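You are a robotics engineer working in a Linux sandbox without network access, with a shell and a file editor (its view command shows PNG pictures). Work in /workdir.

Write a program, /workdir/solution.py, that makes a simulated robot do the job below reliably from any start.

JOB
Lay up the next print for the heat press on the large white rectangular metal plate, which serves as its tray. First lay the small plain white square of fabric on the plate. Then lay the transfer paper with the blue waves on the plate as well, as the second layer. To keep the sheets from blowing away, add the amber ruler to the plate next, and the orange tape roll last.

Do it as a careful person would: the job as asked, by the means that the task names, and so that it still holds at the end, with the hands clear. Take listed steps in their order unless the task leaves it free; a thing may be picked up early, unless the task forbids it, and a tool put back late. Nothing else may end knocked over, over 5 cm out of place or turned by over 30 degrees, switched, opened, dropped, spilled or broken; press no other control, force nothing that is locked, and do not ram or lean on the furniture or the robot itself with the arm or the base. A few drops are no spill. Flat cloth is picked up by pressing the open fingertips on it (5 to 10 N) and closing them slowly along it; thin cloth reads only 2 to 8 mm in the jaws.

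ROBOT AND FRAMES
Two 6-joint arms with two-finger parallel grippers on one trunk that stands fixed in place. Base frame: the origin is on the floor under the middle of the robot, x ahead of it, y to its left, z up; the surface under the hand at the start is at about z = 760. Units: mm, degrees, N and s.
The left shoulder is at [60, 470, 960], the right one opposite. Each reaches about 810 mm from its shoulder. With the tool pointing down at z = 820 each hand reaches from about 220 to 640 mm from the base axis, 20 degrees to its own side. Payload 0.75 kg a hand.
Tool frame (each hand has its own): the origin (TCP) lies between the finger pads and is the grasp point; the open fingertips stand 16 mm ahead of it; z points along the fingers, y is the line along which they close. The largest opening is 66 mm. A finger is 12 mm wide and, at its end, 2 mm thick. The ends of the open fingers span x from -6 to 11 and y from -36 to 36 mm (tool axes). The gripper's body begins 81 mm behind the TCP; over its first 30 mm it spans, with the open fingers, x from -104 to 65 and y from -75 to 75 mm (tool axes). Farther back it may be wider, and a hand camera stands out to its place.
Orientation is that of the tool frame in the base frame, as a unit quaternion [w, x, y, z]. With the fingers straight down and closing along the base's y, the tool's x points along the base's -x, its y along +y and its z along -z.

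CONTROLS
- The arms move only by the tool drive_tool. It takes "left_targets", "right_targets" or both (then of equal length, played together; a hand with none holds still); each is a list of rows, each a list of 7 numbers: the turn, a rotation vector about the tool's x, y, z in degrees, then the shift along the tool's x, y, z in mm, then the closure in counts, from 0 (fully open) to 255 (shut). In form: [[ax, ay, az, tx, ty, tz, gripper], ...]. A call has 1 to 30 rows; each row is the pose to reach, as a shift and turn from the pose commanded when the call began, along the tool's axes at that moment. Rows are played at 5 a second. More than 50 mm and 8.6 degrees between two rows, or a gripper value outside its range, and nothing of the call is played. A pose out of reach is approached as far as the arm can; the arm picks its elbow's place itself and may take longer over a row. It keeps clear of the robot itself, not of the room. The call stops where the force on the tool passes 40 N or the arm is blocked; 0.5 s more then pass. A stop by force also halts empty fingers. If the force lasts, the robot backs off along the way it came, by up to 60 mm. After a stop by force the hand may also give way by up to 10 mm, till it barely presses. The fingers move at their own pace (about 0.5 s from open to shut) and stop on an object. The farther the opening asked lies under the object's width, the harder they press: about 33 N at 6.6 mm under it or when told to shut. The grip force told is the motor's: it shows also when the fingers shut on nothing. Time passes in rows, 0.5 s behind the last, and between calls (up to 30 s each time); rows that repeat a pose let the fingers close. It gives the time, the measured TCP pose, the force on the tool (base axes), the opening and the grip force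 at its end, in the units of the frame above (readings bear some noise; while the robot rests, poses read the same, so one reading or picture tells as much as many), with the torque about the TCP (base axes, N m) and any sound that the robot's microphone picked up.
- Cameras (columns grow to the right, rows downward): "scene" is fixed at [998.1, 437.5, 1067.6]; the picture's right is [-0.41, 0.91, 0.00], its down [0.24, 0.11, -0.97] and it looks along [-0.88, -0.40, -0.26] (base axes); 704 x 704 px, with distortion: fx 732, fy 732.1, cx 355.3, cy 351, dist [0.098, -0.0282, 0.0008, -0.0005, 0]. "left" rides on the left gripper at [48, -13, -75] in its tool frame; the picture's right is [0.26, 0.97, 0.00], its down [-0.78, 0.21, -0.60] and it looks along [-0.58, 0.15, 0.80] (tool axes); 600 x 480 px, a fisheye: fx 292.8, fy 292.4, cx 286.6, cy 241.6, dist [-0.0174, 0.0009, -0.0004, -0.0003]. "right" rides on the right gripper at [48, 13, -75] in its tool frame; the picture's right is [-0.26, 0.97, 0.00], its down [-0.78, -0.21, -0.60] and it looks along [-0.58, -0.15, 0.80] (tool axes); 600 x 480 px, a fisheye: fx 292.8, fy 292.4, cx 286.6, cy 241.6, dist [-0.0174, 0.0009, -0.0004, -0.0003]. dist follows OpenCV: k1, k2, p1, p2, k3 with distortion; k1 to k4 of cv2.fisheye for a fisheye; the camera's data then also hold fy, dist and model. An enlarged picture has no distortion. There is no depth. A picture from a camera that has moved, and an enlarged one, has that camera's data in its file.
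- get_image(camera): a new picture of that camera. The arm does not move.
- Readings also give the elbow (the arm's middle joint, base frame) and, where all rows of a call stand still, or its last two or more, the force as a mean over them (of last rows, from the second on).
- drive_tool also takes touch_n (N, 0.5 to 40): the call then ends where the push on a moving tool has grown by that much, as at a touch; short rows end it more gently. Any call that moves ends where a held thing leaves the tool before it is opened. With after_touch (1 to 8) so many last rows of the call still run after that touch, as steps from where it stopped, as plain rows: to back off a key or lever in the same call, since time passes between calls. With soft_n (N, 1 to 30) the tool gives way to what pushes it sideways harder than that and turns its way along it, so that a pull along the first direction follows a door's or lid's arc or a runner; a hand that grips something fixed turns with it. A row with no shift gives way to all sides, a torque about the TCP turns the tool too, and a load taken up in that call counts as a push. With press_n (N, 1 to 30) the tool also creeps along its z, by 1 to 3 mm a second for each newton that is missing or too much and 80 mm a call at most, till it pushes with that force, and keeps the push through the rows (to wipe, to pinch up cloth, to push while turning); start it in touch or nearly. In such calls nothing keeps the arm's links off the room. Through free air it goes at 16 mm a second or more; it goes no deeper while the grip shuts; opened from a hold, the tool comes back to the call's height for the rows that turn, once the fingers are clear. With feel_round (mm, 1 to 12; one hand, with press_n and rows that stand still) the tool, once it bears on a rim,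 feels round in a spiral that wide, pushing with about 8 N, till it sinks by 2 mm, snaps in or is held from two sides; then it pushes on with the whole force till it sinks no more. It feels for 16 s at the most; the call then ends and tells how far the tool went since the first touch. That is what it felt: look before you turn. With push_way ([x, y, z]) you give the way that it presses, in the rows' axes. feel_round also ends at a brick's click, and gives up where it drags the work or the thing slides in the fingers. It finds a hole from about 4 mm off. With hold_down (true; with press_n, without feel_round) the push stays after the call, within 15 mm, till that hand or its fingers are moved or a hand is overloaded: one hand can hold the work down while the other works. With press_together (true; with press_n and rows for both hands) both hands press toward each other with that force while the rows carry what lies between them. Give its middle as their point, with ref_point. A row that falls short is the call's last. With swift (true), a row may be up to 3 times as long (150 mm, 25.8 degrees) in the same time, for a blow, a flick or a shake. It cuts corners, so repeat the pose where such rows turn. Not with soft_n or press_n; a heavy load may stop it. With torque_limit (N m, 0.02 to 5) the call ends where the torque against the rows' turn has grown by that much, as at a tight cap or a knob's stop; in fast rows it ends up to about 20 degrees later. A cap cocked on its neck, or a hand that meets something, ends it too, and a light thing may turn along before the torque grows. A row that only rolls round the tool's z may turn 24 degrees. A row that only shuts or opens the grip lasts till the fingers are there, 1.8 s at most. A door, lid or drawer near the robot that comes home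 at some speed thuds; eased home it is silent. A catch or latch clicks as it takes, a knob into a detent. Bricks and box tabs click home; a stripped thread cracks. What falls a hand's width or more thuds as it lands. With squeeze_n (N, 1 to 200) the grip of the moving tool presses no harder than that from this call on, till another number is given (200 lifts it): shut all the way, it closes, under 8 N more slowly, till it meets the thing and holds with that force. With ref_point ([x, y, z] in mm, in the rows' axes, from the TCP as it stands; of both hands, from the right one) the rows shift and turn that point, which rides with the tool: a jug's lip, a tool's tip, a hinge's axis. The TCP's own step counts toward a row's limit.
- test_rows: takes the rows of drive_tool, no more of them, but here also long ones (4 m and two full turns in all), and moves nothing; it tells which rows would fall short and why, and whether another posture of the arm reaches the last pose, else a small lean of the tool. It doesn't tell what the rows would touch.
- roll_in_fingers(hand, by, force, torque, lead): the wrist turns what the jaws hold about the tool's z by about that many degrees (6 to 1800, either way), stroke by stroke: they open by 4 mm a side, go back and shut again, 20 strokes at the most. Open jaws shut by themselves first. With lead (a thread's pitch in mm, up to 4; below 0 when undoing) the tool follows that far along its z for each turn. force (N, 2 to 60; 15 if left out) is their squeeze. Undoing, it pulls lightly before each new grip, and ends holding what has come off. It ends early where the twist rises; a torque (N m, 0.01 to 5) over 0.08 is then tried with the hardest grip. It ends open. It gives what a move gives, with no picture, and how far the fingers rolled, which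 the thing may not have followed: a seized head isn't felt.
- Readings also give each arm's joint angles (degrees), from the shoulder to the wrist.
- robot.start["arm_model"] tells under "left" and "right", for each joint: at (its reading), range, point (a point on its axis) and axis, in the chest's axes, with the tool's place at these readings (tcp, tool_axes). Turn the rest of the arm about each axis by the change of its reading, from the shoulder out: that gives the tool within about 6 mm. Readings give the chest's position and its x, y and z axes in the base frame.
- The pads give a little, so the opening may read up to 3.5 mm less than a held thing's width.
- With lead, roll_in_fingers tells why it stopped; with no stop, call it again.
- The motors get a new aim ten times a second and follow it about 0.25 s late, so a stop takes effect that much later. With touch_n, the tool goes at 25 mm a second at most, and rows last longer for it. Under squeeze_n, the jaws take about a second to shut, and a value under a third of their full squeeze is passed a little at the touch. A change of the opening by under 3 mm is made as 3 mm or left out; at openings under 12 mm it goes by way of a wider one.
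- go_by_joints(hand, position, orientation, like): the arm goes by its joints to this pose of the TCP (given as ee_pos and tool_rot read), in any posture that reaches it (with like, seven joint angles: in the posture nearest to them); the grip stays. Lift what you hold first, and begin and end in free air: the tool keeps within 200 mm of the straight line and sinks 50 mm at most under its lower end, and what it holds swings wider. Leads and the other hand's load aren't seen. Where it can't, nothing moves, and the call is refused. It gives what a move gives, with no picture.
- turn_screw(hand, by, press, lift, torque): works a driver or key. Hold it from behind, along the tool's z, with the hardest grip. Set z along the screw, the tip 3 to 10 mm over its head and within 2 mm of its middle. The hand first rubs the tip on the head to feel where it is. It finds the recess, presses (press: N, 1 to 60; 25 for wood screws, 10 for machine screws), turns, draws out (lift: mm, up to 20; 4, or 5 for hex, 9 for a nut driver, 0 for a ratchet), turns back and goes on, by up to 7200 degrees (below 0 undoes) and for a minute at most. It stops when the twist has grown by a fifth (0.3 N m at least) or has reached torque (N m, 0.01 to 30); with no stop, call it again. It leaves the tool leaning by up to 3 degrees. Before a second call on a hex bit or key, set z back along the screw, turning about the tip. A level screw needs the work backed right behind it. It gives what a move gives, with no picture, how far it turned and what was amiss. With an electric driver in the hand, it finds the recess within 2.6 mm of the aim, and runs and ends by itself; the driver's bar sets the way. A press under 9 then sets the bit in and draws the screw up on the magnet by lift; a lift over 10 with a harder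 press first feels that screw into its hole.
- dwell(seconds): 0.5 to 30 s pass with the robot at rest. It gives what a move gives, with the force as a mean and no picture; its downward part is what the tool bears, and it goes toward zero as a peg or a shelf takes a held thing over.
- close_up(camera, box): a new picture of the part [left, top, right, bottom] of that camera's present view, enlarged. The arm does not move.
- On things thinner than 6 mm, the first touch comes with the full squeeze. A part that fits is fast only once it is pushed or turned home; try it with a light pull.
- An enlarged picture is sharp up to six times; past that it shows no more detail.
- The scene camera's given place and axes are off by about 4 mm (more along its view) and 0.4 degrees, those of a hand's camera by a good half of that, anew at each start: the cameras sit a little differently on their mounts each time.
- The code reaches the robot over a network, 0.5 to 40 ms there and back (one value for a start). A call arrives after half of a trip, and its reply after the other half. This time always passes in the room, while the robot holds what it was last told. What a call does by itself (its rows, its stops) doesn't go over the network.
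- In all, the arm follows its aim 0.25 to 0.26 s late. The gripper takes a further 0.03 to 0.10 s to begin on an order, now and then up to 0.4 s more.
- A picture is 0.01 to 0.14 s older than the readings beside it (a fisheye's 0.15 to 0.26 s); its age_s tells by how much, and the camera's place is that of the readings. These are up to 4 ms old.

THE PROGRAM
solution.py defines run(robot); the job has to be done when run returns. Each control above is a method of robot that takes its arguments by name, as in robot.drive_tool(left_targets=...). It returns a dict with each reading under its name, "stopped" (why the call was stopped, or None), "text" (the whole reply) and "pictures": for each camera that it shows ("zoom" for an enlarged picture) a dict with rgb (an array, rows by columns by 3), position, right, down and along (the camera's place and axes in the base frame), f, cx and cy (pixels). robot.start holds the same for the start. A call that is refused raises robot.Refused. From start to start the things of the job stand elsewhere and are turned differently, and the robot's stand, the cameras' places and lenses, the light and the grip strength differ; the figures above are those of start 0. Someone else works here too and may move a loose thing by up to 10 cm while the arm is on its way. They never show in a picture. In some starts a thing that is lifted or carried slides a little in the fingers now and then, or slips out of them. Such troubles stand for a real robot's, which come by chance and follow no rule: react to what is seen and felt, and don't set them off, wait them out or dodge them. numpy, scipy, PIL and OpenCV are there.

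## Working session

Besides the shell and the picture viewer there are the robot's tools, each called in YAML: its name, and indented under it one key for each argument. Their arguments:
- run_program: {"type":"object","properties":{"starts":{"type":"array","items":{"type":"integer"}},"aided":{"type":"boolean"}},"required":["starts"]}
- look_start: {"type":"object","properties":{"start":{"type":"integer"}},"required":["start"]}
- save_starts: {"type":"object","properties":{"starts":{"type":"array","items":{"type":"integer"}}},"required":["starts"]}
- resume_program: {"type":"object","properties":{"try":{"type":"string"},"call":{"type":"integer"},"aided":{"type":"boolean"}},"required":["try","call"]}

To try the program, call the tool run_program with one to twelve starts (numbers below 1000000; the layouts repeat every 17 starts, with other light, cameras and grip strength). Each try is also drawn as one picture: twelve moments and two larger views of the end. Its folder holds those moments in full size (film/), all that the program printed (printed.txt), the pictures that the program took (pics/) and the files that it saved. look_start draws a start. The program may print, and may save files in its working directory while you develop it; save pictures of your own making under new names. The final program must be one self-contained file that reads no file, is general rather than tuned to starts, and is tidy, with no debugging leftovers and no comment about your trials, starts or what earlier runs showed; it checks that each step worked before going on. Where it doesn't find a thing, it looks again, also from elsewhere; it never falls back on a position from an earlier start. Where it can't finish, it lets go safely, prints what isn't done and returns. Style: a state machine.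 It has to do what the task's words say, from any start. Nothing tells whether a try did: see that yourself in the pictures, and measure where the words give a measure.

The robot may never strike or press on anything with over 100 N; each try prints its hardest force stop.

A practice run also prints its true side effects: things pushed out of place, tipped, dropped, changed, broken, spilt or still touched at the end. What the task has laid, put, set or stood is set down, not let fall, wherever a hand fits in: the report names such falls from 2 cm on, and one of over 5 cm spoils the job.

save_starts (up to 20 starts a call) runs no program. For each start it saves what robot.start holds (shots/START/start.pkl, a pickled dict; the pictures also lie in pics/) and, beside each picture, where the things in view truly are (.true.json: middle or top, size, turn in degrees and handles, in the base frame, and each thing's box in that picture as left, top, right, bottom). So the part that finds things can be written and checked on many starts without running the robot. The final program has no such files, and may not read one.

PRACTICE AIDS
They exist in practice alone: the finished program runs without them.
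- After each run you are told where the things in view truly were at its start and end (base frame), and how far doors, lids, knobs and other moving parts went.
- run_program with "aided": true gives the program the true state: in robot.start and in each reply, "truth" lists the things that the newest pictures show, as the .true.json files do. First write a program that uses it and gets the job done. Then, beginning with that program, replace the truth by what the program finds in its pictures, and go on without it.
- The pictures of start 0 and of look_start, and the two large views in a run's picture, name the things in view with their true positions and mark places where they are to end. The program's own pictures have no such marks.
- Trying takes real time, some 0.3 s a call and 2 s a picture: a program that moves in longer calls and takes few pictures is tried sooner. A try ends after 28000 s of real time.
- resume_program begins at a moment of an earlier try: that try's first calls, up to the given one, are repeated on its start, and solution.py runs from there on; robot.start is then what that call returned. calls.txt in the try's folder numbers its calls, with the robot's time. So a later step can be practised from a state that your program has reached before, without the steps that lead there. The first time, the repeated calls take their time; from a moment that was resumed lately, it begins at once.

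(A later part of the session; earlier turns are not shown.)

```bash
cd /workdir; cat src/50_plan.py; cat src/10_base.py
```

```text
# ---------------------------------------------------------------- planning

@dataclass(frozen=True)
class Grip:
    """How the hand stands on a thing, in the thing's own axes."""
    taken: tuple                # the fingertips' middle as they come down
    held: tuple                 # and as they let go
    yaw: float
    opening: float
    roll: float = 0.0
    cost: float = 0.0

    def pick(self, place, lean):
        return Pose(*to_base(self.taken, place), 0.0, place[2] + self.yaw, lean, self.roll)

    def put(self, place, lean):
        return Pose(*to_base(self.held, place), 0.0, place[2] + self.yaw, lean)

    def place_held(self, pose):
        yaw = pose.yaw - self.yaw
        return np.r_[pose.xy - spin(self.held, yaw), yaw]

    def holding(self, place, pose):
        return replace(self, held=tuple(to_own(pose.xy, place)), yaw=pose.yaw - place[2])


class Errand(Enum):
    LAY = auto()                # bring a thing to its berth on the plate
    SET_ASIDE = auto()          # take it off the plate, to get at what lies under it
    DRAG = auto()               # pull it over the table to where it can be grasped


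@dataclass(frozen=True)
class Plan:
    errand: Errand
    kind: Kind
    arm: Arm
    grip: Grip
    pick_lean: float
    put_lean: float
    berth: tuple = (0.0, 0.0, 0.0)      # in the plate's axes if it is on the plate

    def pick(self, table):
        return self.grip.pick(table.place(self.kind), self.pick_lean)

    def target(self, table):
        frame = table.place(PLATE) if self.errand is Errand.LAY else np.zeros(3)
        return np.r_[to_base(self.berth[:2], frame), frame[2] + self.berth[2]]

    def put(self, table):
        return self.grip.put(self.target(table), self.put_lean)

    def hover(self, table):
        """Where laying begins. A sheet starts out over its free edge and is drawn flat from there."""
        if self.kind not in SHEETS:
            return self.put(table).backed(40.0)
        return self.short_of_put(table, 100.0 if self.kind is FABRIC else 15.0).at(HANG[self.kind] + 22.0)

    def short_of_put(self, table, way):
        """The pose for letting go, moved this far towards the held sheet's free edge."""
        put = self.put(table)
        inward = self.target(table)[:2] - put.xy
        return put.shifted(way * inward / np.linalg.norm(inward))


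def hand_points(pose, opening):
    """Points on the outside of the fingers and on the underside of the gripper's body."""
    fingers = [(x, side * (opening / 2 + y), z) for z, half, thick in
               [(16.0, 6.0, 2.0), (4.0, 9.0, 8.0), (-15.0, 13.0, 17.0), (-38.0, 18.0, 28.0)]
               for x in (-half, half) for y in (0.0, thick) for side in (-1, 1)]
    body = [(x, y, -81.0) for x in (-104.0, 0.0, 65.0) for y in (-75.0, 0.0, 75.0)]
    return np.array(fingers + body) @ pose.axes.T + pose.tcp


def rim_points(kind, place, height):
    return raised(to_base(kind.outline()[0][::3], place), height)


def crowding(gap, wanted):
    return 20.0 * max(0.0, 1.0 - gap / wanted) ** 2


def strain(arm, pose):
    """What it costs to work in a pose."""
    if not arm.reaches(pose):
        return math.inf
    return (max(0.0, arm.stretch(pose) - 545.0) / 15.0) ** 2 + (arm.twist(pose) / 110.0) ** 4


def cheapest(options, first_cost, complete):
    """The least total cost and its outcome, or None; `complete` gives an option's further cost and outcome."""
    lowest, best = math.inf, None
    for cost, option in sorted(((first_cost(option), option) for option in options), key=lambda pair: pair[0]):
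        if cost >= lowest:
            break
        rest, outcome = complete(option)
        if cost + rest < lowest:
            lowest, best = cost + rest, outcome
    return lowest, best


def lookout(arm, point, height):
    """A pose from which the arm's camera has a spot of the table in the open part of its picture."""
    yaw = 0.7 * bearing(point - arm.shoulder[:2])
    for lean in range(0, 41, 4):
        ahead = (height + 91.0) * math.tan(math.radians(lean + 8.0)) - 48.0 - 1.5 * lean
        pose = Pose(*(point - ahead * heading(yaw)), height, yaw, lean)
        if pose.x > 260.0 and arm.reaches(pose) and arm.stretch(pose) < 560.0:
            return pose
    return None


class Planner:
    """Chooses the arm, the grip, the berth and the way for an errand, each by its cost."""

    AWKWARD = 45.0              # a cost above which a thing is better dragged first
    FABRIC_INSET = 22.0         # from the edge to the pinch
    PAPER_BITE = 30.0           # from the edge to the finger that stands on the paper
    PAPER_OPENING = 44.0
    PAPER_HELD = 25.0           # from the paper's middle to the pinch
    RULER_LANE = 25.0           # from the plate's middle line: wholly on the sheets
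    TAPE_OFFSET = 37.0          # from the ruler's middle line: on the paper, with its rim on the ruler

    def __init__(self, table):
        self.table = table
        self.lane_costs = {-1.0: 0.0, 1.0: 0.0}

    # -- the choices

    def grips(self, errand, kind):
        shape = self.table.shapes[kind]
        half = np.array([shape.length, shape.width]) / 2
        sides = [(side, way) for side in range(0, 360, 20 if kind is TAPE else 90) for way in (-1, 1)]
        if errand is Errand.DRAG:
            spots = {tuple(heading(side) * (half - 4.0 if kind is TAPE else np.maximum(half - 30.0, 0.0)))
                     for side, _ in sides}
            return [Grip(spot, spot, yaw, 14.0) for spot in spots for yaw in range(0, 360, 30)]
        if kind is FABRIC:
            # Both fingers stand on it near an edge, so that it hangs as one flap.
            whole = np.array([kind.length, kind.width]) / 2
            return [Grip(tuple(heading(side) * np.maximum(half - self.FABRIC_INSET, 0.0)),
                         tuple(heading(side) * (whole - self.FABRIC_INSET)), side - 90.0 * way, 28.0,
                         cost=(np.abs(heading(side)) @ (half - whole) / 6.0) ** 2) for side, way in sides]
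        if kind is PAPER:
            # One finger stands on it; the other, a little lower, on the table beside it.
            creases = self.table.creases
            return [Grip(tuple(heading(side) * (half - self.PAPER_BITE + self.PAPER_OPENING / 2)),
                         tuple(heading(side) * self.PAPER_HELD), side - 90.0 * way, self.PAPER_OPENING, -0.6 * way,
                         cost=8.0 * (bool(creases) and side not in creases)) for side, way in sides]
        if kind is RULER:
            return [Grip((along, 0.0), (along, 0.0), yaw, opening, cost=(along / 25.0) ** 2 + (48.0 - opening) / 10.0)
                    for along in np.arange(-60.0, 61.0, 20.0) for yaw in (0.0, 180.0) for opening in (48.0, 39.0)]
        wall = (kind.length + kind.hole) / 4
        return [Grip(tuple(wall * heading(side)), tuple(wall * heading(side)), side - 90.0 * way, 32.0)
                for side, way in sides]

    def berths(self, plan):
        kind, place = plan.kind, self.table.place(plan.kind)
        if plan.errand is Errand.DRAG:
            home = bearing(self.home() - place[:2])
            return [(*(place[:2] + way * heading(home + veer)), place[2])
                    for way in (50.0, 90.0, 130.0) for veer in (-60.0, -30.0, 0.0, 30.0, 60.0)]
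        if plan.errand is Errand.SET_ASIDE:
            plate = self.table.place(PLATE)[:2]
            return [(*(plate + way * heading(side)), place[2]) for way in (170.0, 230.0) for side in range(0, 360, 30)]
        if kind is RULER:
            return [(0.0, side * self.RULER_LANE, yaw) for side in (-1, 1) for yaw in (0.0, 180.0)]
        if kind is TAPE:
            ruler = self.table.on_plate(RULER)
            across = heading(ruler[2] + 90.0)
            lane = across @ ruler[:2]
            spot = np.clip((lane - math.copysign(self.TAPE_OFFSET, lane)) * across, (-40.0, -14.0), (40.0, 14.0))
            return [(*spot, yaw) for yaw in range(0, 360, 20)]
        return [(0.0, 0.0, yaw + skew) for yaw in range(0, 360, 90) for skew in (-24.0, -12.0, 0.0, 12.0, 24.0)]

    def home(self):
        """The shoulder of the arm that is nearer to the plate."""
        plate = self.table.place(PLATE)[:2]
        shoulders = [arm.shoulder[:2] for arm in self.table.arms.values()]
        return min(shoulders, key=lambda spot: np.linalg.norm(spot - plate))

    # -- their costs

    def pick_cost(self, plan):
        pose = plan.pick(self.table)
        cost = strain(plan.arm, pose)
        if cost < math.inf:
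            cost += (pose.lean / 15.0) ** 2 + plan.grip.cost
            under = [plan.kind, PLATE] if self.table.touches_plate(plan.kind) else [plan.kind]
            cost += crowding(self.table.clearance(hand_points(pose, plan.grip.opening), under), 6.0)
            if plan.kind in SHEETS:
                cost += 0.5 * math.sin(math.radians(plan.arm.twist(pose))) ** 2
        return cost

    def berth_cost(self, plan):
        """Sheets are best laid square and across the plate, with the paper's crease away from the ruler."""
        cost = (plan.put_lean / 25.0) ** 2 + ((plan.put_lean - plan.pick_lean) / 20.0) ** 2
        if plan.kind is FABRIC:
            # It droops ahead of leaning fingers, and that corner folds under unless they lean further.
            cost += 0.4 * max(min(2.0 * plan.pick_lean, plan.pick_lean + 25.0) - plan.put_lean, 0.0)
        if plan.errand is not Errand.LAY:
            return cost
        if plan.kind in SHEETS:
            along, across = spin(plan.grip.held, plan.berth[2])
            cost += abs(wrap(plan.berth[2], 90.0)) / (3.0 if plan.kind is FABRIC else 1.5)
            cost += 6.0 if abs(along) > abs(across) else self.lane_costs[-np.sign(across)] * (plan.kind is PAPER)
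        if plan.kind is TAPE:
            # Fingers that open across the plate would push the paper by its crease.
            cost += 8.0 * math.sin(math.radians(bearing(plan.grip.held) + plan.berth[2])) ** 2
        if plan.kind is RULER and PAPER in self.table.laid:
            yaw = self.table.on_plate(PAPER)[2]
            cost += sum(15.0 for side in self.table.creases if heading(yaw + side)[1] * np.sign(plan.berth[1]) > 0.7)
        return cost

    def put_cost(self, plan):
        table, kind = self.table, plan.kind
        pose, target = plan.put(table), plan.target(table)
        cost = strain(plan.arm, pose)
        if cost < math.inf and plan.errand is not Errand.DRAG:
            cost = max(cost, strain(plan.arm, plan.hover(table)))
        if cost == math.inf:
            return cost
        under = [kind, PLATE, *table.laid] if plan.errand is Errand.LAY else [kind]
        cost += crowding(table.clearance(hand_points(pose, plan.grip.opening), set(under) - {RULER} | {kind}), 6.0)
        if plan.errand is Errand.LAY:
            rims = [rim_points(kind, target, 0.0), rim_points(kind, plan.grip.place_held(plan.hover(table)), 25.0)]
            return cost + crowding(max(table.clearance(np.vstack(rims), under), -5.0), 15.0)
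        if plan.errand is Errand.DRAG:
            swept = [rim_points(kind, target + share * (table.place(kind) - target), 0.0) for share in (0.0, 0.3, 0.6)]
            gap = table.clearance(np.vstack(swept), under)
            cost += crowding(gap, 15.0) if gap > 4.0 else math.inf
        span = np.linalg.norm(target[:2] - self.home())
        return cost + 2.0 * crowding(table.clearance(rim_points(kind, target, 0.0), under), 35.0) + (span / 330.0) ** 4

    # -- the best of them

    def best_berth(self, plan, berths=None):
        """The cost of the cheapest way to set down what a plan picks up, and that way."""
        leans = range(0, 46, 5) if plan.kind in SHEETS and plan.errand is Errand.LAY else [plan.pick_lean]
        plans = [replace(plan, berth=berth, put_lean=lean) for berth in berths or self.berths(plan) for lean in leans]
        return cheapest(plans, self.berth_cost, lambda option: (self.put_cost(option), option))

    def best_plan(self, errand, kind, berths=None):
        picks = [Plan(errand, kind, arm, grip, lean, lean)
                 for arm in self.table.arms.values() for grip in self.grips(errand, kind) for lean in range(0, 41, 5)]
        return cheapest(picks, self.pick_cost, lambda pick: self.best_berth(pick, berths))

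    def plan(self, errand, kind, may_drag):
        """The best plan for an errand, or one that first drags the thing to a better spot, or None."""
        if kind is PAPER:
            lanes = {side: [(0.0, side * self.RULER_LANE, yaw) for yaw in (0.0, 180.0)] for side in self.lane_costs}
            costs = {side: min(self.best_plan(Errand.LAY, RULER, lane)[0], 30.0) for side, lane in lanes.items()}
            self.lane_costs = {side: cost - min(costs.values()) for side, cost in costs.items()}
        cost, plan = self.best_plan(errand, kind)
        if (not plan or self.pick_cost(plan) > self.AWKWARD) and may_drag and not self.table.base(kind):
            drag_cost, drag = self.best_plan(Errand.DRAG, kind)
            return drag if drag_cost < cost else plan
        return plan

    def route(self, plan):
        """The poses by which to carry a thing to its berth: low, and round whatever lies in the way."""
        table, arm, kind = self.table, plan.arm, plan.kind
        start, end = arm.pose, plan.hover(table)
        middle, aside = arm.between(start, end, 0.5), heading(bearing(end.xy - start.xy) + 90.0)
        steps = [way * heading(side) for way in (50.0, 100.0) for side in range(0, 360, 45)]
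        stops = [replace(middle, yaw=yaw).shifted(shift * aside).at(end.height)
                 for shift in (-160.0, -110.0, -60.0, 0.0, 60.0, 110.0, 160.0)
                 for yaw in (start.yaw, middle.yaw, end.yaw)]
        stops += [pose.shifted(step).at(end.height) for pose in (start, end) for step in steps]
        high = HANG[kind] + table.CLUTTER_HEIGHT + 20.0
        routes = [(0.0, [end]), (30.0, [start.at(high), end.at(high), end])] + [(1.0, [stop, end]) for stop in stops]
        ignored = [kind, PLATE, *table.laid]

        def outline(pose):
            rim = rim_points(kind, arm.grip.place_held(pose), pose.height - HANG[kind] - 8.0)
            return np.vstack([rim, hand_points(pose, arm.width)]), rim * (1.0, 1.0, 0.0) + TABLE_Z * UP

        def cost(total, poses, limit):
            """Any step that ends near an obstacle, and no farther from it than it began, counts as a knock."""
            total += sum(strain(arm, pose) for pose in poses[:-1])
            before = outline(start)[0]
            gap_before = table.clearance(before, ignored)
            for begin, finish in zip([start] + poses, poses):
                for share in np.linspace(0.0, 1.0, 17)[1:]:
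                    if total >= limit:
                        return total
                    points, shadow = outline(arm.between(begin, finish, share))
                    step = np.linalg.norm((points - before)[:, :2], axis=1).max()
                    gap = table.clearance(points, ignored)
                    knock = gap < min(12.0, gap_at_end - 2.0, gap_before + 0.3 * step)
                    total += step * (0.01 + crowding(gap, 30.0) / 100.0 + 3.0 * knock
                                     + 0.04 * (table.clearance(shadow, ignored) < 0.0))
                    before, gap_before = points, gap
            return total

        gap_at_end = table.clearance(outline(end)[0], ignored)
        lowest, best = math.inf, [end]
        for surcharge, poses in routes:
            total = cost(surcharge, poses, lowest)
            if total < lowest:
                lowest, best = total, poses
        return best
import copy
import math
from collections import Counter
from dataclasses import dataclass, replace
from enum import Enum, auto

import cv2
import numpy as np
from scipy.ndimage import map_coordinates

TABLE_Z = 760.0
TIP = 16.0                      # fingertips ahead of the TCP
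FULL_OPEN = 66.0
UP = np.array([0.0, 0.0, 1.0])


# ---------------------------------------------------------------- geometry

def turn(rotvec_deg):
    return cv2.Rodrigues(np.radians(np.asarray(rotvec_deg, float)))[0]


def rotvec(matrix):
    return np.degrees(cv2.Rodrigues(np.ascontiguousarray(matrix))[0].ravel())


def from_quaternion(quaternion):
    w, x, y, z = np.asarray(quaternion, float) / np.linalg.norm(quaternion)
    return np.array([[1 - 2 * (y * y + z * z), 2 * (x * y - w * z), 2 * (x * z + w * y)],
                     [2 * (x * y + w * z), 1 - 2 * (x * x + z * z), 2 * (y * z - w * x)],
                     [2 * (x * z - w * y), 2 * (y * z + w * x), 1 - 2 * (x * x + y * y)]])


def nearest_rotation(matrix):
    u, _, v = np.linalg.svd(matrix)
    return u @ v


def heading(degrees):
    return np.array([math.cos(math.radians(degrees)), math.sin(math.radians(degrees))])


def bearing(vector):
    return math.degrees(math.atan2(vector[1], vector[0]))


def wrap(degrees, period=360.0):
    return (degrees + period / 2) % period - period / 2


def spin(points, degrees):
    c, s = heading(degrees)
    return np.asarray(points, float) @ np.array([[c, s], [-s, c]])


@dataclass(frozen=True)
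class Pose:
    """Where the fingertips are, and how the hand stands over them.

    With all angles zero the fingers point down and close along the base's y.
    `yaw` turns the hand about the vertical, `lean` tips the fingers forward
    about their closing line, and `roll` raises the finger on the tool's +y side.
    """
    x: float
    y: float
    height: float               # of the fingertips' lowest corner over the table
    yaw: float
    lean: float = 0.0
    roll: float = 0.0

    @property
    def xy(self):
        return np.array([self.x, self.y])

    @property
    def axes(self):
        return (turn([0, 0, self.yaw]) @ turn([self.roll, 0, 0]) @ turn([0, -self.lean, 0])
                @ np.diag([-1.0, 1.0, -1.0]))

    @property
    def tcp(self):
        corner = 6.0 * abs(math.sin(math.radians(self.lean)))
        return np.array([self.x, self.y, TABLE_Z + self.height + corner]) - TIP * self.axes[:, 2]

    @staticmethod
    def of(tcp, axes):
        yaw = bearing(axes[:, 1]) - 90.0
        roll = math.degrees(math.asin(axes[2, 1]))
        local = turn([-roll, 0, 0]) @ turn([0, 0, -yaw]) @ axes
        lean = math.degrees(math.atan2(-local[2, 0], -local[0, 0]))
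        tip = tcp + TIP * axes[:, 2]
        corner = 6.0 * abs(math.sin(math.radians(lean)))
        return Pose(tip[0], tip[1], tip[2] - TABLE_Z - corner, yaw, lean, roll)

    def at(self, height):
        return replace(self, height=height)

    def backed(self, height):
        """The pose from which the fingers, going along their own line, come to this spot of the table."""
        return self.at(height).shifted(-height * math.tan(math.radians(self.lean)) * heading(self.yaw))

    def shifted(self, shift):
        return replace(self, x=self.x + shift[0], y=self.y + shift[1])


class Belief:
    """A Kalman filter over named groups of unknowns: the robot's errors and the things' places."""

    def __init__(self):
        self.mean, self.covariance = np.zeros(0), np.zeros((0, 0))
        self.slices = {}

    def __getitem__(self, key):
        return self.mean[self.slices[key]]

    def reset(self, key, sigmas, mean=0.0):
        if key not in self.slices:
            self.slices[key] = slice(len(self.mean), len(self.mean) + len(sigmas))
            self.mean = np.pad(self.mean, (0, len(sigmas)))
            self.covariance = np.pad(self.covariance, (0, len(sigmas)))
        self.fade(key, sigmas, 0.0)
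        self.mean[self.slices[key]] = mean

    def fade(self, key, sigmas, kept):
        """Keep only a share of what is known of a group; the rest is new noise."""
        part = self.slices[key]
        self.mean[part] *= kept
        self.covariance[part, :] *= kept
        self.covariance[:, part] *= kept
        self.loosen(key, np.asarray(sigmas) * math.sqrt(1.0 - kept ** 2))

    def loosen(self, key, sigmas):
        part = self.slices[key]
        self.covariance[part, part] += np.diag(np.square(sigmas))

    def link(self, blocks):
        """The matrix that maps all unknowns to a few quantities, from its blocks for each group."""
        matrix = np.zeros((len(next(iter(blocks.values()))), len(self.mean)))
        for key, block in blocks.items():
            matrix[:, self.slices[key]] = block
        return matrix

    def spread(self, link):
        return link @ self.covariance @ link.T

    def update(self, link, change, covariance):
        """Take over a new estimate of the linked quantities."""
        before = self.spread(link)
        gain = np.linalg.solve(before, link @ self.covariance).T
        self.mean = self.mean + gain @ change
        self.covariance = self.covariance - gain @ (before - covariance) @ gain.T
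        self.covariance = (self.covariance + self.covariance.T) / 2
```

```bash
cd /workdir; cat src/20_arm.py; cat dev/wrap.py
```

```text
# ---------------------------------------------------------------- arms

class Arm:
    """One arm: its kinematics, its learnt errors and closed-loop moves."""

    JOINTS = [0, 1, 3, 4, 5, 6]
    REACH = 590.0                                   # shoulder to wrist
    OFFSET_SIGMAS = [0.8, 0.6, 1.2, 2.2, 2.4, 2.4]  # true joint angles less their readings
    TRIM_SIGMAS = [1.0, 1.0, 0.7, 0.12, 0.12, 0.15]  # shift and turn that the offsets leave over
    MOUNT_SIGMAS = [2.0] * 3 + [0.22] * 3           # shift and turn of the camera on the hand

    def __init__(self, robot, side, belief):
        self.robot, self.side, self.belief = robot, side, belief
        self.sign = 1.0 if side == "left" else -1.0
        self.reading = robot.start
        model = robot.start["arm_model"][side]
        chest = np.array(robot.start["chest position"], float)
        axis = np.array(model["axis"], float)[self.JOINTS]
        self.axis = axis / np.linalg.norm(axis, axis=1)[:, None]
        self.point = np.array(model["point"], float)[self.JOINTS] + chest
        self.rest = np.array(model["at"], float)[self.JOINTS]
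        self.rest_tcp = np.array(model["tcp"], float) + chest
        self.rest_axes = nearest_rotation(np.array(model["tool_axes"], float).T)
        self.shoulder = self.point[1]
        self.hand_length = np.linalg.norm(self.rest_tcp - self.point[4])
        self.slack = np.zeros(6)                    # where each joint stands in its play, -1 to 1
        self.opening = FULL_OPEN                    # the opening asked of the fingers
        self.load = self.grip = None                # what they hold, and how
        self.forget_errors()

    def forget_errors(self):
        self.belief.reset((self.side, "offsets"), self.OFFSET_SIGMAS)
        self.belief.reset((self.side, "trim"), self.TRIM_SIGMAS)
        self.belief.reset((self.side, "mount"), self.MOUNT_SIGMAS)

    # -- kinematics

    def forward(self, angles):
        """The TCP, the tool's axes, and their shift and turn per degree of each joint."""
        rotation, shift = np.eye(3), np.zeros(3)
        axes, points = [], []
        for axis, point, angle in zip(self.axis, self.point, angles - self.rest):
            axes.append(rotation @ axis)
            points.append(rotation @ point + shift)
            step = turn(axis * angle)
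            shift = shift + rotation @ (point - step @ point)
            rotation = rotation @ step
        tcp = rotation @ self.rest_tcp + shift
        axes = np.array(axes)
        jacobian = np.vstack([np.radians(np.cross(axes, tcp - np.array(points))).T, axes.T])
        return tcp, rotation @ self.rest_axes, jacobian

    def inverse(self, tcp, axes, angles):
        for _ in range(10):
            now, now_axes, jacobian = self.forward(angles)
            miss = np.r_[tcp - now, rotvec(axes @ now_axes.T)]
            if np.abs(miss).max() < 0.01:
                break
            step = np.linalg.solve(jacobian.T @ jacobian + 1e-3 * np.eye(6), jacobian.T @ miss)
            angles = angles + step / max(1.0, np.abs(step).max() / 10.0)
        return angles

    def play(self, tcp):
        """How many degrees each joint stays behind its aim."""
        span = np.linalg.norm((tcp - self.shoulder)[:2])
        return np.array([0.15, 0.35 + 0.0016 * span, 0.4, 0.15, 0.2, 0.18])

    def sag(self, tcp):
        """How many degrees each joint gives way under the arm's weight."""
        span = np.linalg.norm((tcp - self.shoulder)[:2])
        return np.array([0.0, 0.003 * (span - 230.0), 0.0, 0.0, 0.0, 0.0])

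    def aim(self, angles, tcp, slack):
        """The TCP and axes to command, for the joints to stand at these angles and so far into their play."""
        return self.forward(angles + self.play(tcp) * slack - self.sag(tcp))[:2]

    def wrist(self, pose):
        return pose.tcp - self.hand_length * pose.axes[:, 2]

    def stretch(self, pose):
        return np.linalg.norm(self.wrist(pose) - self.shoulder)

    def twist(self, pose):
        return wrap(pose.yaw - bearing(self.wrist(pose) - self.shoulder))

    def reaches(self, pose):
        span = np.linalg.norm((self.wrist(pose) - self.shoulder)[:2])
        return span > 200.0 and self.stretch(pose) <= self.REACH and abs(self.twist(pose)) < 140.0

    def between(self, start, end, share):
        """The pose part of the way along a move; the wrist runs straight, so it stays in reach."""
        def mix(a, b):
            return a + share * (b - a)
        wrist = mix(self.wrist(start), self.wrist(end))
        yaw = bearing(wrist - self.shoulder) + mix(self.twist(start), self.twist(end))
        pose = Pose(0.0, 0.0, mix(start.height, end.height), yaw,
                    mix(start.lean, end.lean), mix(start.roll, end.roll))
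        return pose.shifted(wrist - self.wrist(pose))

    # -- readings

    def read(self, name):
        return self.reading[f"{self.side}_{name}"]

    @property
    def angles(self):
        return np.array(self.read("joint angles"), float)[self.JOINTS]

    @property
    def true_angles(self):
        return self.angles + self.belief[self.side, "offsets"]

    @property
    def width(self):
        return self.read("width")

    def as_read(self):
        return np.array(self.read("ee_pos"), float), from_quaternion(self.read("tool_rot"))

    def tool(self):
        """The best estimate of the true TCP and tool axes."""
        tcp, axes = self.as_read()
        read_tcp, read_axes, _ = self.forward(self.angles)
        true_tcp, true_axes, _ = self.forward(self.true_angles)
        trim = self.belief[self.side, "trim"]
        return tcp + true_tcp - read_tcp + trim[:3], turn(trim[3:]) @ true_axes @ read_axes.T @ axes

    @property
    def pose(self):
        return Pose.of(*self.tool())

    # -- moves

    def drive(self, rows, **options):
        before = self.angles
        rows = [[float(value) for value in row] for row in rows]
        self.reading = self.robot.drive_tool(**{f"{self.side}_targets": rows}, **options)
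        kept = math.exp(-np.abs(self.angles - before).sum() / 80.0)
        self.belief.fade((self.side, "trim"), self.TRIM_SIGMAS, kept)
        return self.reading["stopped"]

    @staticmethod
    def counts(opening):
        return 255.0 * min(max(1.0 - opening / FULL_OPEN, 0.0), 1.0)

    def follow(self, poses, opening=None, **options):
        """Play a row for each pose, with every joint's play taken up. Returns why it stopped.

        With `opening`, the fingers go to that width on the way.
        """
        openings = np.full(len(poses), self.opening)
        if opening is not None:
            openings, self.opening = np.linspace(self.width, opening, len(poses) + 1)[1:], opening
        tcp, axes = self.tool()
        offsets = self.belief[self.side, "offsets"]
        angles, slack, rows = self.angles, self.slack, []
        model_tcp, model_axes, _ = self.forward(angles + offsets)
        origin, origin_axes = self.aim(angles, tcp, slack)
        for pose, width in zip(poses, openings):
            goal = self.inverse(model_tcp + pose.tcp - tcp, pose.axes @ axes.T @ model_axes,
                                angles + offsets) - offsets
            step = goal - angles
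            slack = slack + (np.sign(step) - slack) * np.clip(np.abs(step) / 0.08 - 0.2, 0.0, 1.0)
            angles = goal
            aim, aim_axes = self.aim(angles, pose.tcp, slack)
            row = np.r_[rotvec(origin_axes.T @ aim_axes), origin_axes.T @ (aim - origin), self.counts(width)]
            last = rows[-1] if rows else np.r_[np.zeros(6), row[6]]
            parts = math.ceil(max(np.linalg.norm((row - last)[:3]) / 8.0,
                                  np.linalg.norm((row - last)[3:6]) / 48.0, 0.1))
            rows += [last + (row - last) * k / parts for k in range(1, parts + 1)]
        stopped = self.drive((rows + [rows[-1]] * 2)[:30], **options)
        tcp = self.tool()[0]
        if stopped or len(rows) > 30:
            slack, angles = self.sag(tcp) / self.play(tcp), self.angles
        self.slack = np.clip(slack + (angles - self.angles) / self.play(tcp), -1.0, 1.0)
        return stopped

    def move(self, goal, pace=30.0, within=None, **options):
        """Ease to a pose at up to `pace` mm a row; with `within` (mm, degrees), correct till that near."""
        corrections, retries = 3 if within else 0, 4
        for _ in range(12):
            start = self.pose
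            sweep = max(abs(self.twist(goal) - self.twist(start)), abs(wrap(goal.yaw - start.yaw)))
            rows = max(np.linalg.norm(goal.tcp - start.tcp) / pace,
                       math.hypot(sweep, goal.lean - start.lean) / min(7.0, pace / 3.0))
            part = min(1.0, 14.0 / max(rows, 1.0))
            count = math.ceil(rows * part * math.pi / 2) + 1
            shares = part * (1.0 - np.cos(np.pi * np.arange(1, count + 1) / count)) / 2
            stopped = self.follow([self.between(start, goal, share) for share in shares], **options)
            if stopped:
                # Near full stretch the joints' friction alone can read as the force that stops a call.
                retries -= 1
                if retries < 0 or "force" not in stopped or self.stretch(self.pose) < 550.0:
                    return stopped
            if stopped or part < 1.0:
                continue
            if not corrections or self.near(goal, *within):
                break
            corrections -= 1
        return None

    def near(self, goal, distance, angle):
        pose = self.pose
        return (np.linalg.norm(pose.xy - goal.xy) <= distance
                and abs(pose.height - goal.height) <= 1.5 * distance
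                and abs(pose.roll - goal.roll) <= angle and abs(wrap(pose.yaw - goal.yaw)) <= 4 * angle)

    # -- contact

    def bearing_down(self, force):
        return {"press_n": force, "push_way": (-self.tool()[1][2]).tolist()}

    def press(self, force, opening=None, rows=8, roll=0.0):
        """Bear on what lies under the fingertips, while the fingers go to a new opening."""
        start = self.opening
        self.opening = start if opening is None else opening
        tilt = roll * self.tool()[1].T @ np.r_[heading(self.pose.yaw), 0.0]
        openings = np.r_[np.linspace(start, self.opening, rows + 1)[1:], self.opening, self.opening]
        stopped = self.drive([[*tilt, 0.0, 0.0, 0.0, self.counts(width)] for width in openings],
                             ref_point=[0.0, 0.0, TIP], **self.bearing_down(force))
        self.slack[1:3] = 0.5 if stopped else 1.0 + force / 8.0
        return stopped

    def note_touch(self, height):
        """Learn from the fingertips resting on something of this height."""
        lever = np.r_[UP, np.radians(np.cross(TIP * self.tool()[1][:, 2], UP))][None]
        link = self.belief.link({(self.side, "offsets"): lever @ self.forward(self.true_angles)[2],
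                                 (self.side, "trim"): lever})
        noise = 0.5 ** 2
        after = 1.0 / (1.0 / self.belief.spread(link) + 1.0 / noise)
        self.belief.update(link, after[0] / noise * (height - self.pose.height), after)

    def set_fingers(self, opening):
        self.opening = opening
        return self.drive([[0.0] * 6 + [self.counts(opening)]] * 4)

    def ease(self):
        """Take the push off the fingertips and leave them where they are."""
        tcp = self.tool()[0]
        origin, origin_axes = self.aim(self.angles, tcp, self.slack)
        aim, aim_axes = self.aim(self.angles, tcp, 0.0)
        row = np.r_[rotvec(origin_axes.T @ aim_axes), origin_axes.T @ (aim - origin), self.counts(self.opening)]
        self.slack = np.zeros(6)
        return self.drive([row] * 3)


# ---- dev logging
import pickle, os, traceback
START=0
NAMES={PLATE:'blank photo plate',FABRIC:'blank fabric patch',PAPER:'wave transfer',OTHER_PAPER:'flower transfer',RULER:'amber ruler',TAPE:'heat tape roll'}
PAL=np.array([[60,0,90],[0,0,0],[255,255,255],[0,120,255],[255,80,200],[255,150,0]],np.uint8)
OUT=open('out.txt','w',buffering=1); TRUTH={}; REC=[]; CALLS=[0]; JOB=[None]; STATE=['']
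def say(*a): print('%3d'%CALLS[0],*a,file=OUT)
def fmt(p): return '(%.1f %.1f h%.1f y%.1f l%.1f r%.2f)'%(p.x,p.y,p.height,p.yaw,p.lean,p.roll)
def tplace(k):
    t=TRUTH[NAMES[k]]
    if 'own_corners' in t:
        c=np.array(t['own_corners']); return np.r_[c.mean(0)[:2],bearing(c[1]-c[0]+c[2]-c[3])]
    return np.r_[t['centre'][:2],t['yaw']+(90 if k is PLATE else 0)]
def tdesc(k):
    if NAMES[k] not in TRUTH: return '?'
    t=TRUTH[NAMES[k]]; p=tplace(k); pl=tplace(PLATE) if NAMES[PLATE] in TRUTH else np.zeros(3); o=to_own(p[:2],pl)
    s='%s at %.0f %.0f y%.0f onplate %.0f %.0f y%.0f'%(k.name[:3],*p,*o,wrap(p[2]-pl[2],90))
    if 'own_corners' in t: s+=' open %.2f top %.0f cz %s'%(t['lies_open'],t['top_z']-760,[int(c[2]-760) for c in t['own_corners']])
    else: s+=' z %s tilt %s'%([int(z-760) for z in t['foot_top_z']],t.get('tilt'))
    return s
def short(k):
    s=tdesc(k); return s[:4]+s[s.find('onplate')+8:]
FOL=[]
_old=Arm.follow
def _follow(a,poses,**k):
    b,sl=a.angles,a.slack.copy(); goal=[]; inv=a.inverse
    def spy(*x): r=inv(*x); goal.append(r-off); return r
    off=a.belief[a.side,'offsets'].copy(); a.inverse=spy
    r=_old(a,poses,**k); del a.inverse
    FOL.append(dict(call=CALLS[0],side=a.side,before=b,slack0=sl,goals=np.array(goal),after=a.angles,slack1=a.slack.copy(),stop=r,play=a.play(poses[-1].tcp),h=poses[-1].height,dh=a.pose.height-poses[-1].height,stretch=a.stretch(poses[-1])))
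    return r
Arm.follow=_follow
class Proxy:
    def __init__(s,r):
        s.r=r; s.start=r.start; s.Refused=r.Refused; s.note(r.start)
    def note(s,rep):
        for t in rep.get('truth') or []: TRUTH[t['name']]=t
        return rep
    def __getattr__(s,n):
        def f(**k):
            CALLS[0]+=1; rep=s.note(getattr(s.r,n)(**k))
            if rep['stopped']: say('   STOP',rep['stopped'][:110])
            return rep
        return f
def hook(cls,name,after):
    old=getattr(cls,name)
    def new(self,*a,**k):
        r=old(self,*a,**k); after(self,r,*a,**k); return r
    setattr(cls,name,new)
def _mv(a,r,goal,**k):
    p=a.pose; say('   move',a.side[0],fmt(goal),'err %.1f %.1f h%.1f y%.1f r%.2f w%.1f'%(p.x-goal.x,p.y-goal.y,p.height-goal.height,wrap(p.yaw-goal.yaw),p.roll-goal.roll,a.width))
def _pr(n): return lambda a,r,*x,**k: say('  ',n,np.round(x,1).tolist(),{q:round(v,2) for q,v in k.items()},fmt(a.pose),'w',a.width,'ff',a.read('finger_force'),'F',a.read('force'))
def _st(t,seen,v):
    camera,picture=v.name,v.picture; im=(picture['rgb']*.75+PAL[v.classes]*.25).astype(np.uint8)
    for k in t.known:
        for u in v.project(raised(to_base(k.outline()[0],t.place(k)),k.thickness)):
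            if abs(u).max()<2000: cv2.circle(im,(int(round(u[0])),int(round(u[1]))),1,(0,255,0) if k in seen else (255,0,0),-1)
    cv2.imwrite('v%03d_%s.jpg'%(CALLS[0],camera),im[...,::-1])
    a=t.arms.get(camera); REC.append(('c%d'%CALLS[0],camera,{k:x for k,x in a.reading.items() if k not in('pictures','arm_model')} if a else None,picture,list(TRUTH.values())))
    say('   look',camera[0],' '.join('%s%s'%(k.name[:3],np.round(t.place(k)[:2]-tplace(k)[:2]).astype(int).tolist() if NAMES[k] in TRUTH else '') for k in seen),'| unk',[k.name[:3] for k in KINDS if k not in t.known],fmt(a.pose) if a else '')
    j=JOB[0]
    if j and j.task and TRUTH and a:
        if a.load:
            k=a.load; e=t.place(PLATE)[:2]-tplace(PLATE)[:2]; h=a.grip.place_held(a.pose)
            say('      H',tdesc(k),'| held err',np.round(h[:2]-e-tplace(k)[:2]).astype(int).tolist(),'y%.0f'%wrap(h[2]-tplace(k)[2],90),'grip',np.round(a.grip.held).tolist(),round(a.grip.yaw))
        elif j.task.kind not in seen and j.task.kind not in t.laid and STATE[0]!='CHECK': say('      L',tdesc(j.task.kind))
hook(Arm,'move',_mv); hook(Arm,'press',_pr('press')); hook(Arm,'set_fingers',_pr('fingers')); hook(Arm,'note_touch',_pr('touch')); hook(Table,'study',_st)
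for _s in State:
    if _s is not State.DONE:
        def _f(j,r,_s=_s):
            STATE[0]=r.name
            if _s is State.CHECK and TRUTH:
                k=j.task.kind; t=j.table
                say('      T',' | '.join(short(q) for q in LAYERS[:LAYERS.index(k)+1][-3:]),'=> sound',j.sound,'' if k in t.laid else 'known %s %s %dx%d'%(k in t.known,np.round(t.on_plate(k)).tolist(),t.shapes[k].length,t.shapes[k].width))
            p=j.task; say(_s.name,'->',r.name,'%s %s %s grip %s y%d o%d lean %d/%d berth %s tw %d/%d st %d/%d cost %.1f'%(p.errand.name,p.kind.name,p.arm.side,np.round(p.grip.taken).tolist(),p.grip.yaw,p.grip.opening,p.pick_lean,p.put_lean,np.round(p.berth).tolist(),p.arm.twist(p.pick(j.table)),p.arm.twist(p.put(j.table)),p.arm.stretch(p.pick(j.table)),p.arm.stretch(p.put(j.table)),j.planner.pick_cost(p)+j.planner.berth_cost(p)+j.planner.put_cost(p)) if r is State.APPROACH else '')
        hook(Job,_s.name.lower(),_f)
_fit=View.fit
def _gfit(v,kind,place,cov,base):
    m=_fit(v,kind,place,cov,base); chi=m.change[:6]@np.linalg.solve(cov[:6,:6],m.change[:6])
    if chi>10:
        v.MOST_SURPRISE=1e9; u=_fit(v,kind,place,cov,base); del v.MOST_SURPRISE
        if u.quality>0.7 and u.support>0.2: say('      GATE' if chi>=View.MOST_SURPRISE else '      gate',v.name[0],kind.name[:3],'held' if v.arm and v.arm.load is kind else 'fresh' if cov[6,6]>200 else 'track','chi %.0f q %.2f s %.2f'%(chi,u.quality,u.support),'h%.0f'%v.arm.pose.height if v.arm else '',STATE[0])
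    return m
View.fit=_gfit
def run(robot):
    global START; START=int(abs(robot.start['left_ee_pos'][0]*10+robot.start['right_ee_pos'][1]*10))
    px=Proxy(robot); JOB[0]=j=Job(px)
    try: j.run()
    except Exception: traceback.print_exc(file=OUT); raise
    finally:
        pickle.dump((dict(robot.start),REC),open('log.pkl','wb')); pickle.dump(FOL,open('fol.pkl','wb')); cv2.imwrite('clutter.png',(j.table.clutter*40+100).astype(np.uint8))
    if TRUTH:
        say('END',tdesc(PLATE)[:22],' | '.join(short(k) for k in LAYERS))
    for h in j.arms: say(h,np.round(j.table.belief[h,'offsets'],1),np.round(j.table.belief[h,'mount'],2))
```

View /workdir/runs/036_start617/film.png

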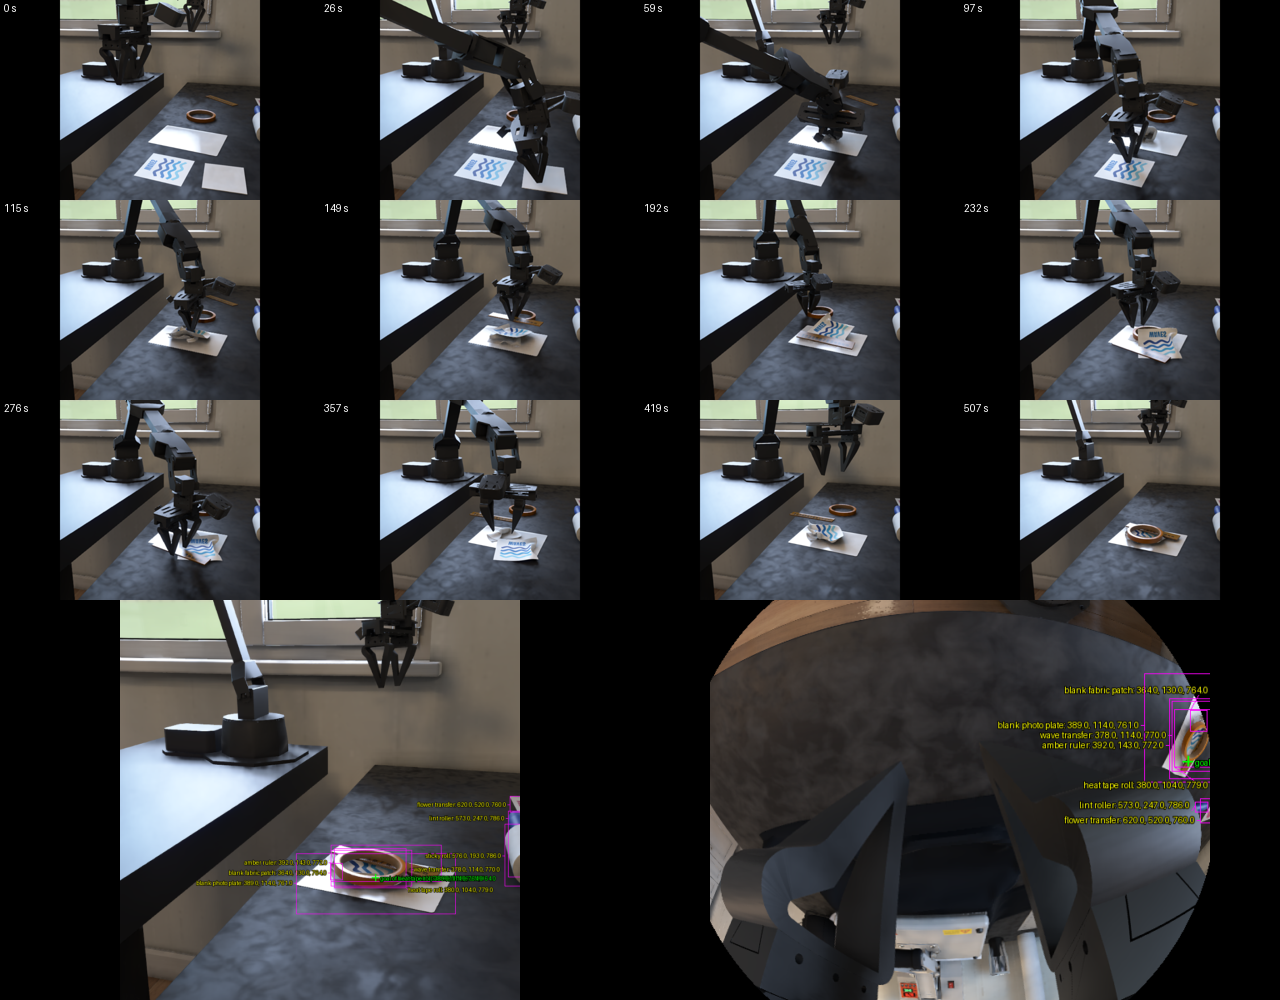

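```bash
cd /workdir; cat dev/build.sh; cat dev/stopn.py dev/stop1.py; cat dev/fh.py; cat dev/vp.py; cat dev/s.sh; sh dev/build.sh dev/wrap.py dev/stopn.py dev/stop1.py; head -70 runs/036_start617/calls.txt | cut -c1-150
```

```text
cd /workdir; cat src/[1-6]*.py "$@" > solution.py; python -m py_compile solution.py && rm -rf __pycache__
STOP=1

_pl=Job.plan
def _plan(j): return State.DONE if j.sound>=STOP else _pl(j)
Job.plan=_plan
# the fabric in the target's frame (x: from its middle towards the pinch) at the low pose and after release; hand drift
import sys,pickle,glob,re,numpy as np
exec(open('src/10_base.py').read()); exec(open('src/30_vision.py').read())
for d in sorted(sum((glob.glob(f'runs/{a}_start*') for a in sys.argv[1:]),[])):
    st,rec=pickle.load(open(d+'/log.pkl','rb')); L=open(d+'/out.txt').read().split('\n')
    calls=[int(l[:3]) for l in L if ' H fab' in l]
    if len(calls)<3: continue
    calls=calls[-3:]+[int(l[:3]) for l in L if ' T ' in l and int(l[:3])>calls[-1]][:1]
    R={int(r[0][1:]):r for r in rec}; pl_=[l for l in L if 'APPROACH LAY fab' in l][-1]
    g=eval(re.search(r'grip (\[.*?\])',pl_).group(1)); be=eval(re.search(r'berth (\[.*?\])',pl_).group(1))
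    p={t['name']:t for t in R[calls[2]][4]}['blank photo plate']; pl=np.r_[p['centre'][:2],p['yaw']+90]
    r=R[calls[2]]; w=to_own(np.array(r[2][r[1]+'_ee_pos']),pl); fr=np.r_[pl[:2],pl[2]+90*round(bearing(w)/90)]
    o=d[-4:]+' '+pl_[pl_.find('square')+7:][:1]+' '+re.search(r'lean \S+',pl_).group(0)[5:].ljust(6)+re.search(r'st \S+',pl_).group(0)
    for c in calls[1:]:
        f={t['name']:t for t in R[c][4]}['blank fabric patch']; q=np.array(f['own_corners'])
        o+=' | %3d,%3d y%3d o%.2f'%(*to_own(q.mean(0),fr),wrap(bearing(q[1]-q[0]+q[2]-q[3])-pl[2],90),f['lies_open'])
    P=[np.array([float(x) for x in re.search(r'\((\S+) (\S+) h(\S+)',l).groups()]) for l in L if l[:3].strip().isdigit() and calls[2]<=int(l[:3])<calls[3] and ('look' in l or 'press' in l or 'fingers' in l) and '(' in l]
    o+=' | drift '+' '.join('%d,%d h%d'%(*spin(x[:2]-P[0][:2],-fr[2]),x[2]) for x in P[1:])
    print(o)
# vp.py cols run:start:call[:x0,y0,x1,y1] ... montage of logged pictures
import sys,pickle,cv2,numpy as np
cols=int(sys.argv[1]); ims=[]; L={}
for a in sys.argv[2:]:
    p=a.split(':'); f=f'runs/{p[0]}_start{p[1]}/log.pkl'
    if f not in L: L[f]=pickle.load(open(f,'rb'))[1]
    im=[r for r in L[f] if int(r[0][1:])<=int(p[2])][-1][3]['rgb']
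    if len(p)>3: x0,y0,x1,y1=map(int,p[3].split(',')); im=im[y0:y1,x0:x1]
    im=cv2.resize(im,(450,360),interpolation=cv2.INTER_CUBIC); cv2.putText(im,':'.join(p[:3]),(4,14),0,.45,(255,255,0)); ims.append(im)
while len(ims)%cols: ims.append(ims[0]*0)
cv2.imwrite('dev/m.png',np.vstack([np.hstack(ims[i:i+cols]) for i in range(0,len(ims),cols)])[...,::-1])
# s.sh RUN [pattern]: compact view of all starts of a run
for d in $(ls -d runs/$1_start* | sort -V); do echo "== $d $(tail -n1 $d/printed.txt | cut -c1-100)"; grep -E "${2:-STOP|RECOVER|END|Error| L }" $d/out.txt | cut -c1-${3:-260}; done
1 6.2 s drive_tool
2 8.5 s drive_tool
3 8.5 s get_image
4 11.2 s drive_tool
5 11.2 s get_image
6 16.1 s drive_tool
7 20.1 s drive_tool
8 20.1 s get_image
9 22.5 s drive_tool
10 22.5 s get_image
11 24.4 s drive_tool
12 25.7 s drive_tool
13 25.7 s get_image
14 27.4 s drive_tool
15 29.9 s drive_tool
16 34.2 s drive_tool
17 35.3 s drive_tool
18 38.7 s drive_tool
19 38.7 s get_image
20 44.1 s drive_tool
21 46.0 s drive_tool
22 46.0 s get_image
23 48.0 s drive_tool
24 52.2 s drive_tool
25 54.9 s drive_tool
26 56.8 s drive_tool
27 56.8 s get_image
28 59.4 s drive_tool
29 61.5 s drive_tool
30 62.7 s drive_tool
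31 65.6 s drive_tool
32 67.5 s drive_tool
33 72.2 s drive_tool
34 76.2 s drive_tool
35 76.2 s get_image
36 80.0 s drive_tool
37 80.0 s get_image
38 82.5 s drive_tool
39 82.5 s get_image
40 84.5 s drive_tool
41 85.8 s drive_tool
42 87.2 s drive_tool
43 87.2 s get_image
44 88.8 s drive_tool
45 91.4 s drive_tool
46 92.7 s drive_tool
47 94.0 s drive_tool
48 95.3 s drive_tool
49 96.6 s drive_tool
50 101.0 s drive_tool
51 102.1 s drive_tool
52 105.2 s drive_tool
53 105.2 s get_image
54 108.4 s drive_tool
55 108.4 s get_image
56 108.5 s get_image
57 110.5 s drive_tool
58 113.4 s drive_tool
59 115.1 s drive_tool
60 115.2 s get_image
61 117.4 s drive_tool
62 119.9 s drive_tool
63 121.8 s drive_tool
64 124.2 s drive_tool
65 124.2 s get_image
66 128.7 s drive_tool
67 128.7 s get_image
68 131.1 s drive_tool
69 131.1 s get_image
70 133.0 s drive_tool
```

run_program:
  starts: [617,619]
  aided: true

```text
start 617: the program ran to its end; ended at 87 s after 36 calls; force stops 0; side effects: none; picture: runs/037_start617/film.png
truly, at the start (base frame, mm): blank fabric patch middle [490.0, -40.0, 761.0], its own corners [[447.0, 2.0, 761.0], [453.0, -88.0, 761.0], [533.0, -82.0, 761.0], [527.0, 8.0, 761.0]], 100% lying open; blank photo plate middle [389.0, 114.0, 761.0], turned 82.0 degrees; wave transfer middle [370.0, -40.0, 760.0], its own corners [[325.0, 14.0, 760.0], [316.0, -86.0, 760.0], [415.0, -94.0, 760.0], [424.0, 5.0, 760.0]], 100% lying open; amber ruler middle [440.0, 492.0, 761.0], turned -42.0 degrees; heat tape roll middle [395.0, 283.0, 766.0], turned -12.0 degrees; lint roller middle [573.0, 247.0, 786.0], turned -86.0 degrees; sticky roll middle [576.0, 193.0, 786.0], turned to 0.0 degrees (shut 0.0, open 360.0); flower transfer middle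 [620.0, 520.0, 760.0], its own corners [[565.0, 564.0, 760.0], [576.0, 465.0, 760.0], [675.0, 475.0, 760.0], [665.0, 575.0, 760.0]], 100% lying open
truly, at the end (base frame, mm): blank fabric patch middle [381.0, 103.0, 762.0], its own corners [[350.0, 52.0, 762.0], [434.0, 79.0, 766.0], [412.0, 154.0, 762.0], [327.0, 128.0, 766.0]], 100% lying open; blank photo plate middle [389.0, 114.0, 761.0], turned 82.0 degrees; wave transfer middle [370.0, -40.0, 760.0], its own corners [[325.0, 14.0, 760.0], [316.0, -86.0, 760.0], [415.0, -94.0, 760.0], [424.0, 5.0, 760.0]], 100% lying open; amber ruler middle [440.0, 492.0, 761.0], turned -42.0 degrees; heat tape roll middle [395.0, 283.0, 766.0], turned -12.0 degrees; sticky roll middle [576.0, 193.0, 786.0], turned to 0.0 degrees (shut 0.0, open 360.0); lint roller middle [573.0, 247.0, 786.0], turned -86.0 degrees
truly, parts that move: sticky roll turns from 0 (shut) to 360 (open) degrees: 0 at the start, 0 to 0 on the way, 0 at the end
Not done: wave transfer, ruler, tape roll

start 619: the program ran to its end; ended at 72 s after 37 calls; force stops 0; side effects: none; picture: runs/037_start619/film.png
truly, at the start (base frame, mm): blank fabric patch middle [440.0, -40.0, 761.0], its own corners [[397.0, 2.0, 761.0], [403.0, -88.0, 761.0], [483.0, -82.0, 761.0], [477.0, 8.0, 761.0]], 100% lying open; blank photo plate middle [385.0, 150.0, 761.0], turned 74.0 degrees; wave transfer middle [320.0, -40.0, 760.0], its own corners [[275.0, 14.0, 760.0], [266.0, -85.0, 760.0], [365.0, -94.0, 760.0], [374.0, 5.0, 760.0]], 100% lying open; amber ruler middle [437.0, 456.0, 761.0], turned -33.0 degrees; heat tape roll middle [254.0, 387.0, 766.0], turned -177.0 degrees; lint roller middle [523.0, 225.0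, 786.0], turned -86.0 degrees; flower transfer middle [570.0, 520.0, 760.0], its own corners [[515.0, 564.0, 760.0], [526.0, 465.0, 760.0], [625.0, 476.0, 760.0], [614.0, 575.0, 760.0]], 100% lying open; sticky roll middle [526.0, 171.0, 786.0], turned to 0.0 degrees (shut 0.0, open 360.0)
truly, at the end (base frame, mm): blank fabric patch middle [386.0, 146.0, 762.0], its own corners [[334.0, 116.0, 763.0], [421.0, 98.0, 762.0], [437.0, 176.0, 762.0], [350.0, 194.0, 762.0]], 100% lying open; blank photo plate middle [385.0, 150.0, 761.0], turned 74.0 degrees; wave transfer middle [320.0, -40.0, 760.0], its own corners [[275.0, 14.0, 760.0], [266.0, -85.0, 760.0], [365.0, -94.0, 760.0], [374.0, 5.0, 760.0]], 100% lying open; amber ruler middle [437.0, 456.0, 761.0], turned -33.0 degrees; heat tape roll middle [254.0, 387.0, 766.0], turned -177.0 degrees; sticky roll middle [526.0, 171.0, 786.0], turned to 0.0 degrees (shut 0.0, open 360.0); lint roller middle [523.0, 225.0, 786.0], turned -86.0 degrees
truly, parts that move: sticky roll turns from 0 (shut) to 360 (open) degrees: 0 at the start, 0 to 0 on the way, 0 at the end
Not done: wave transfer, ruler, tape roll
```

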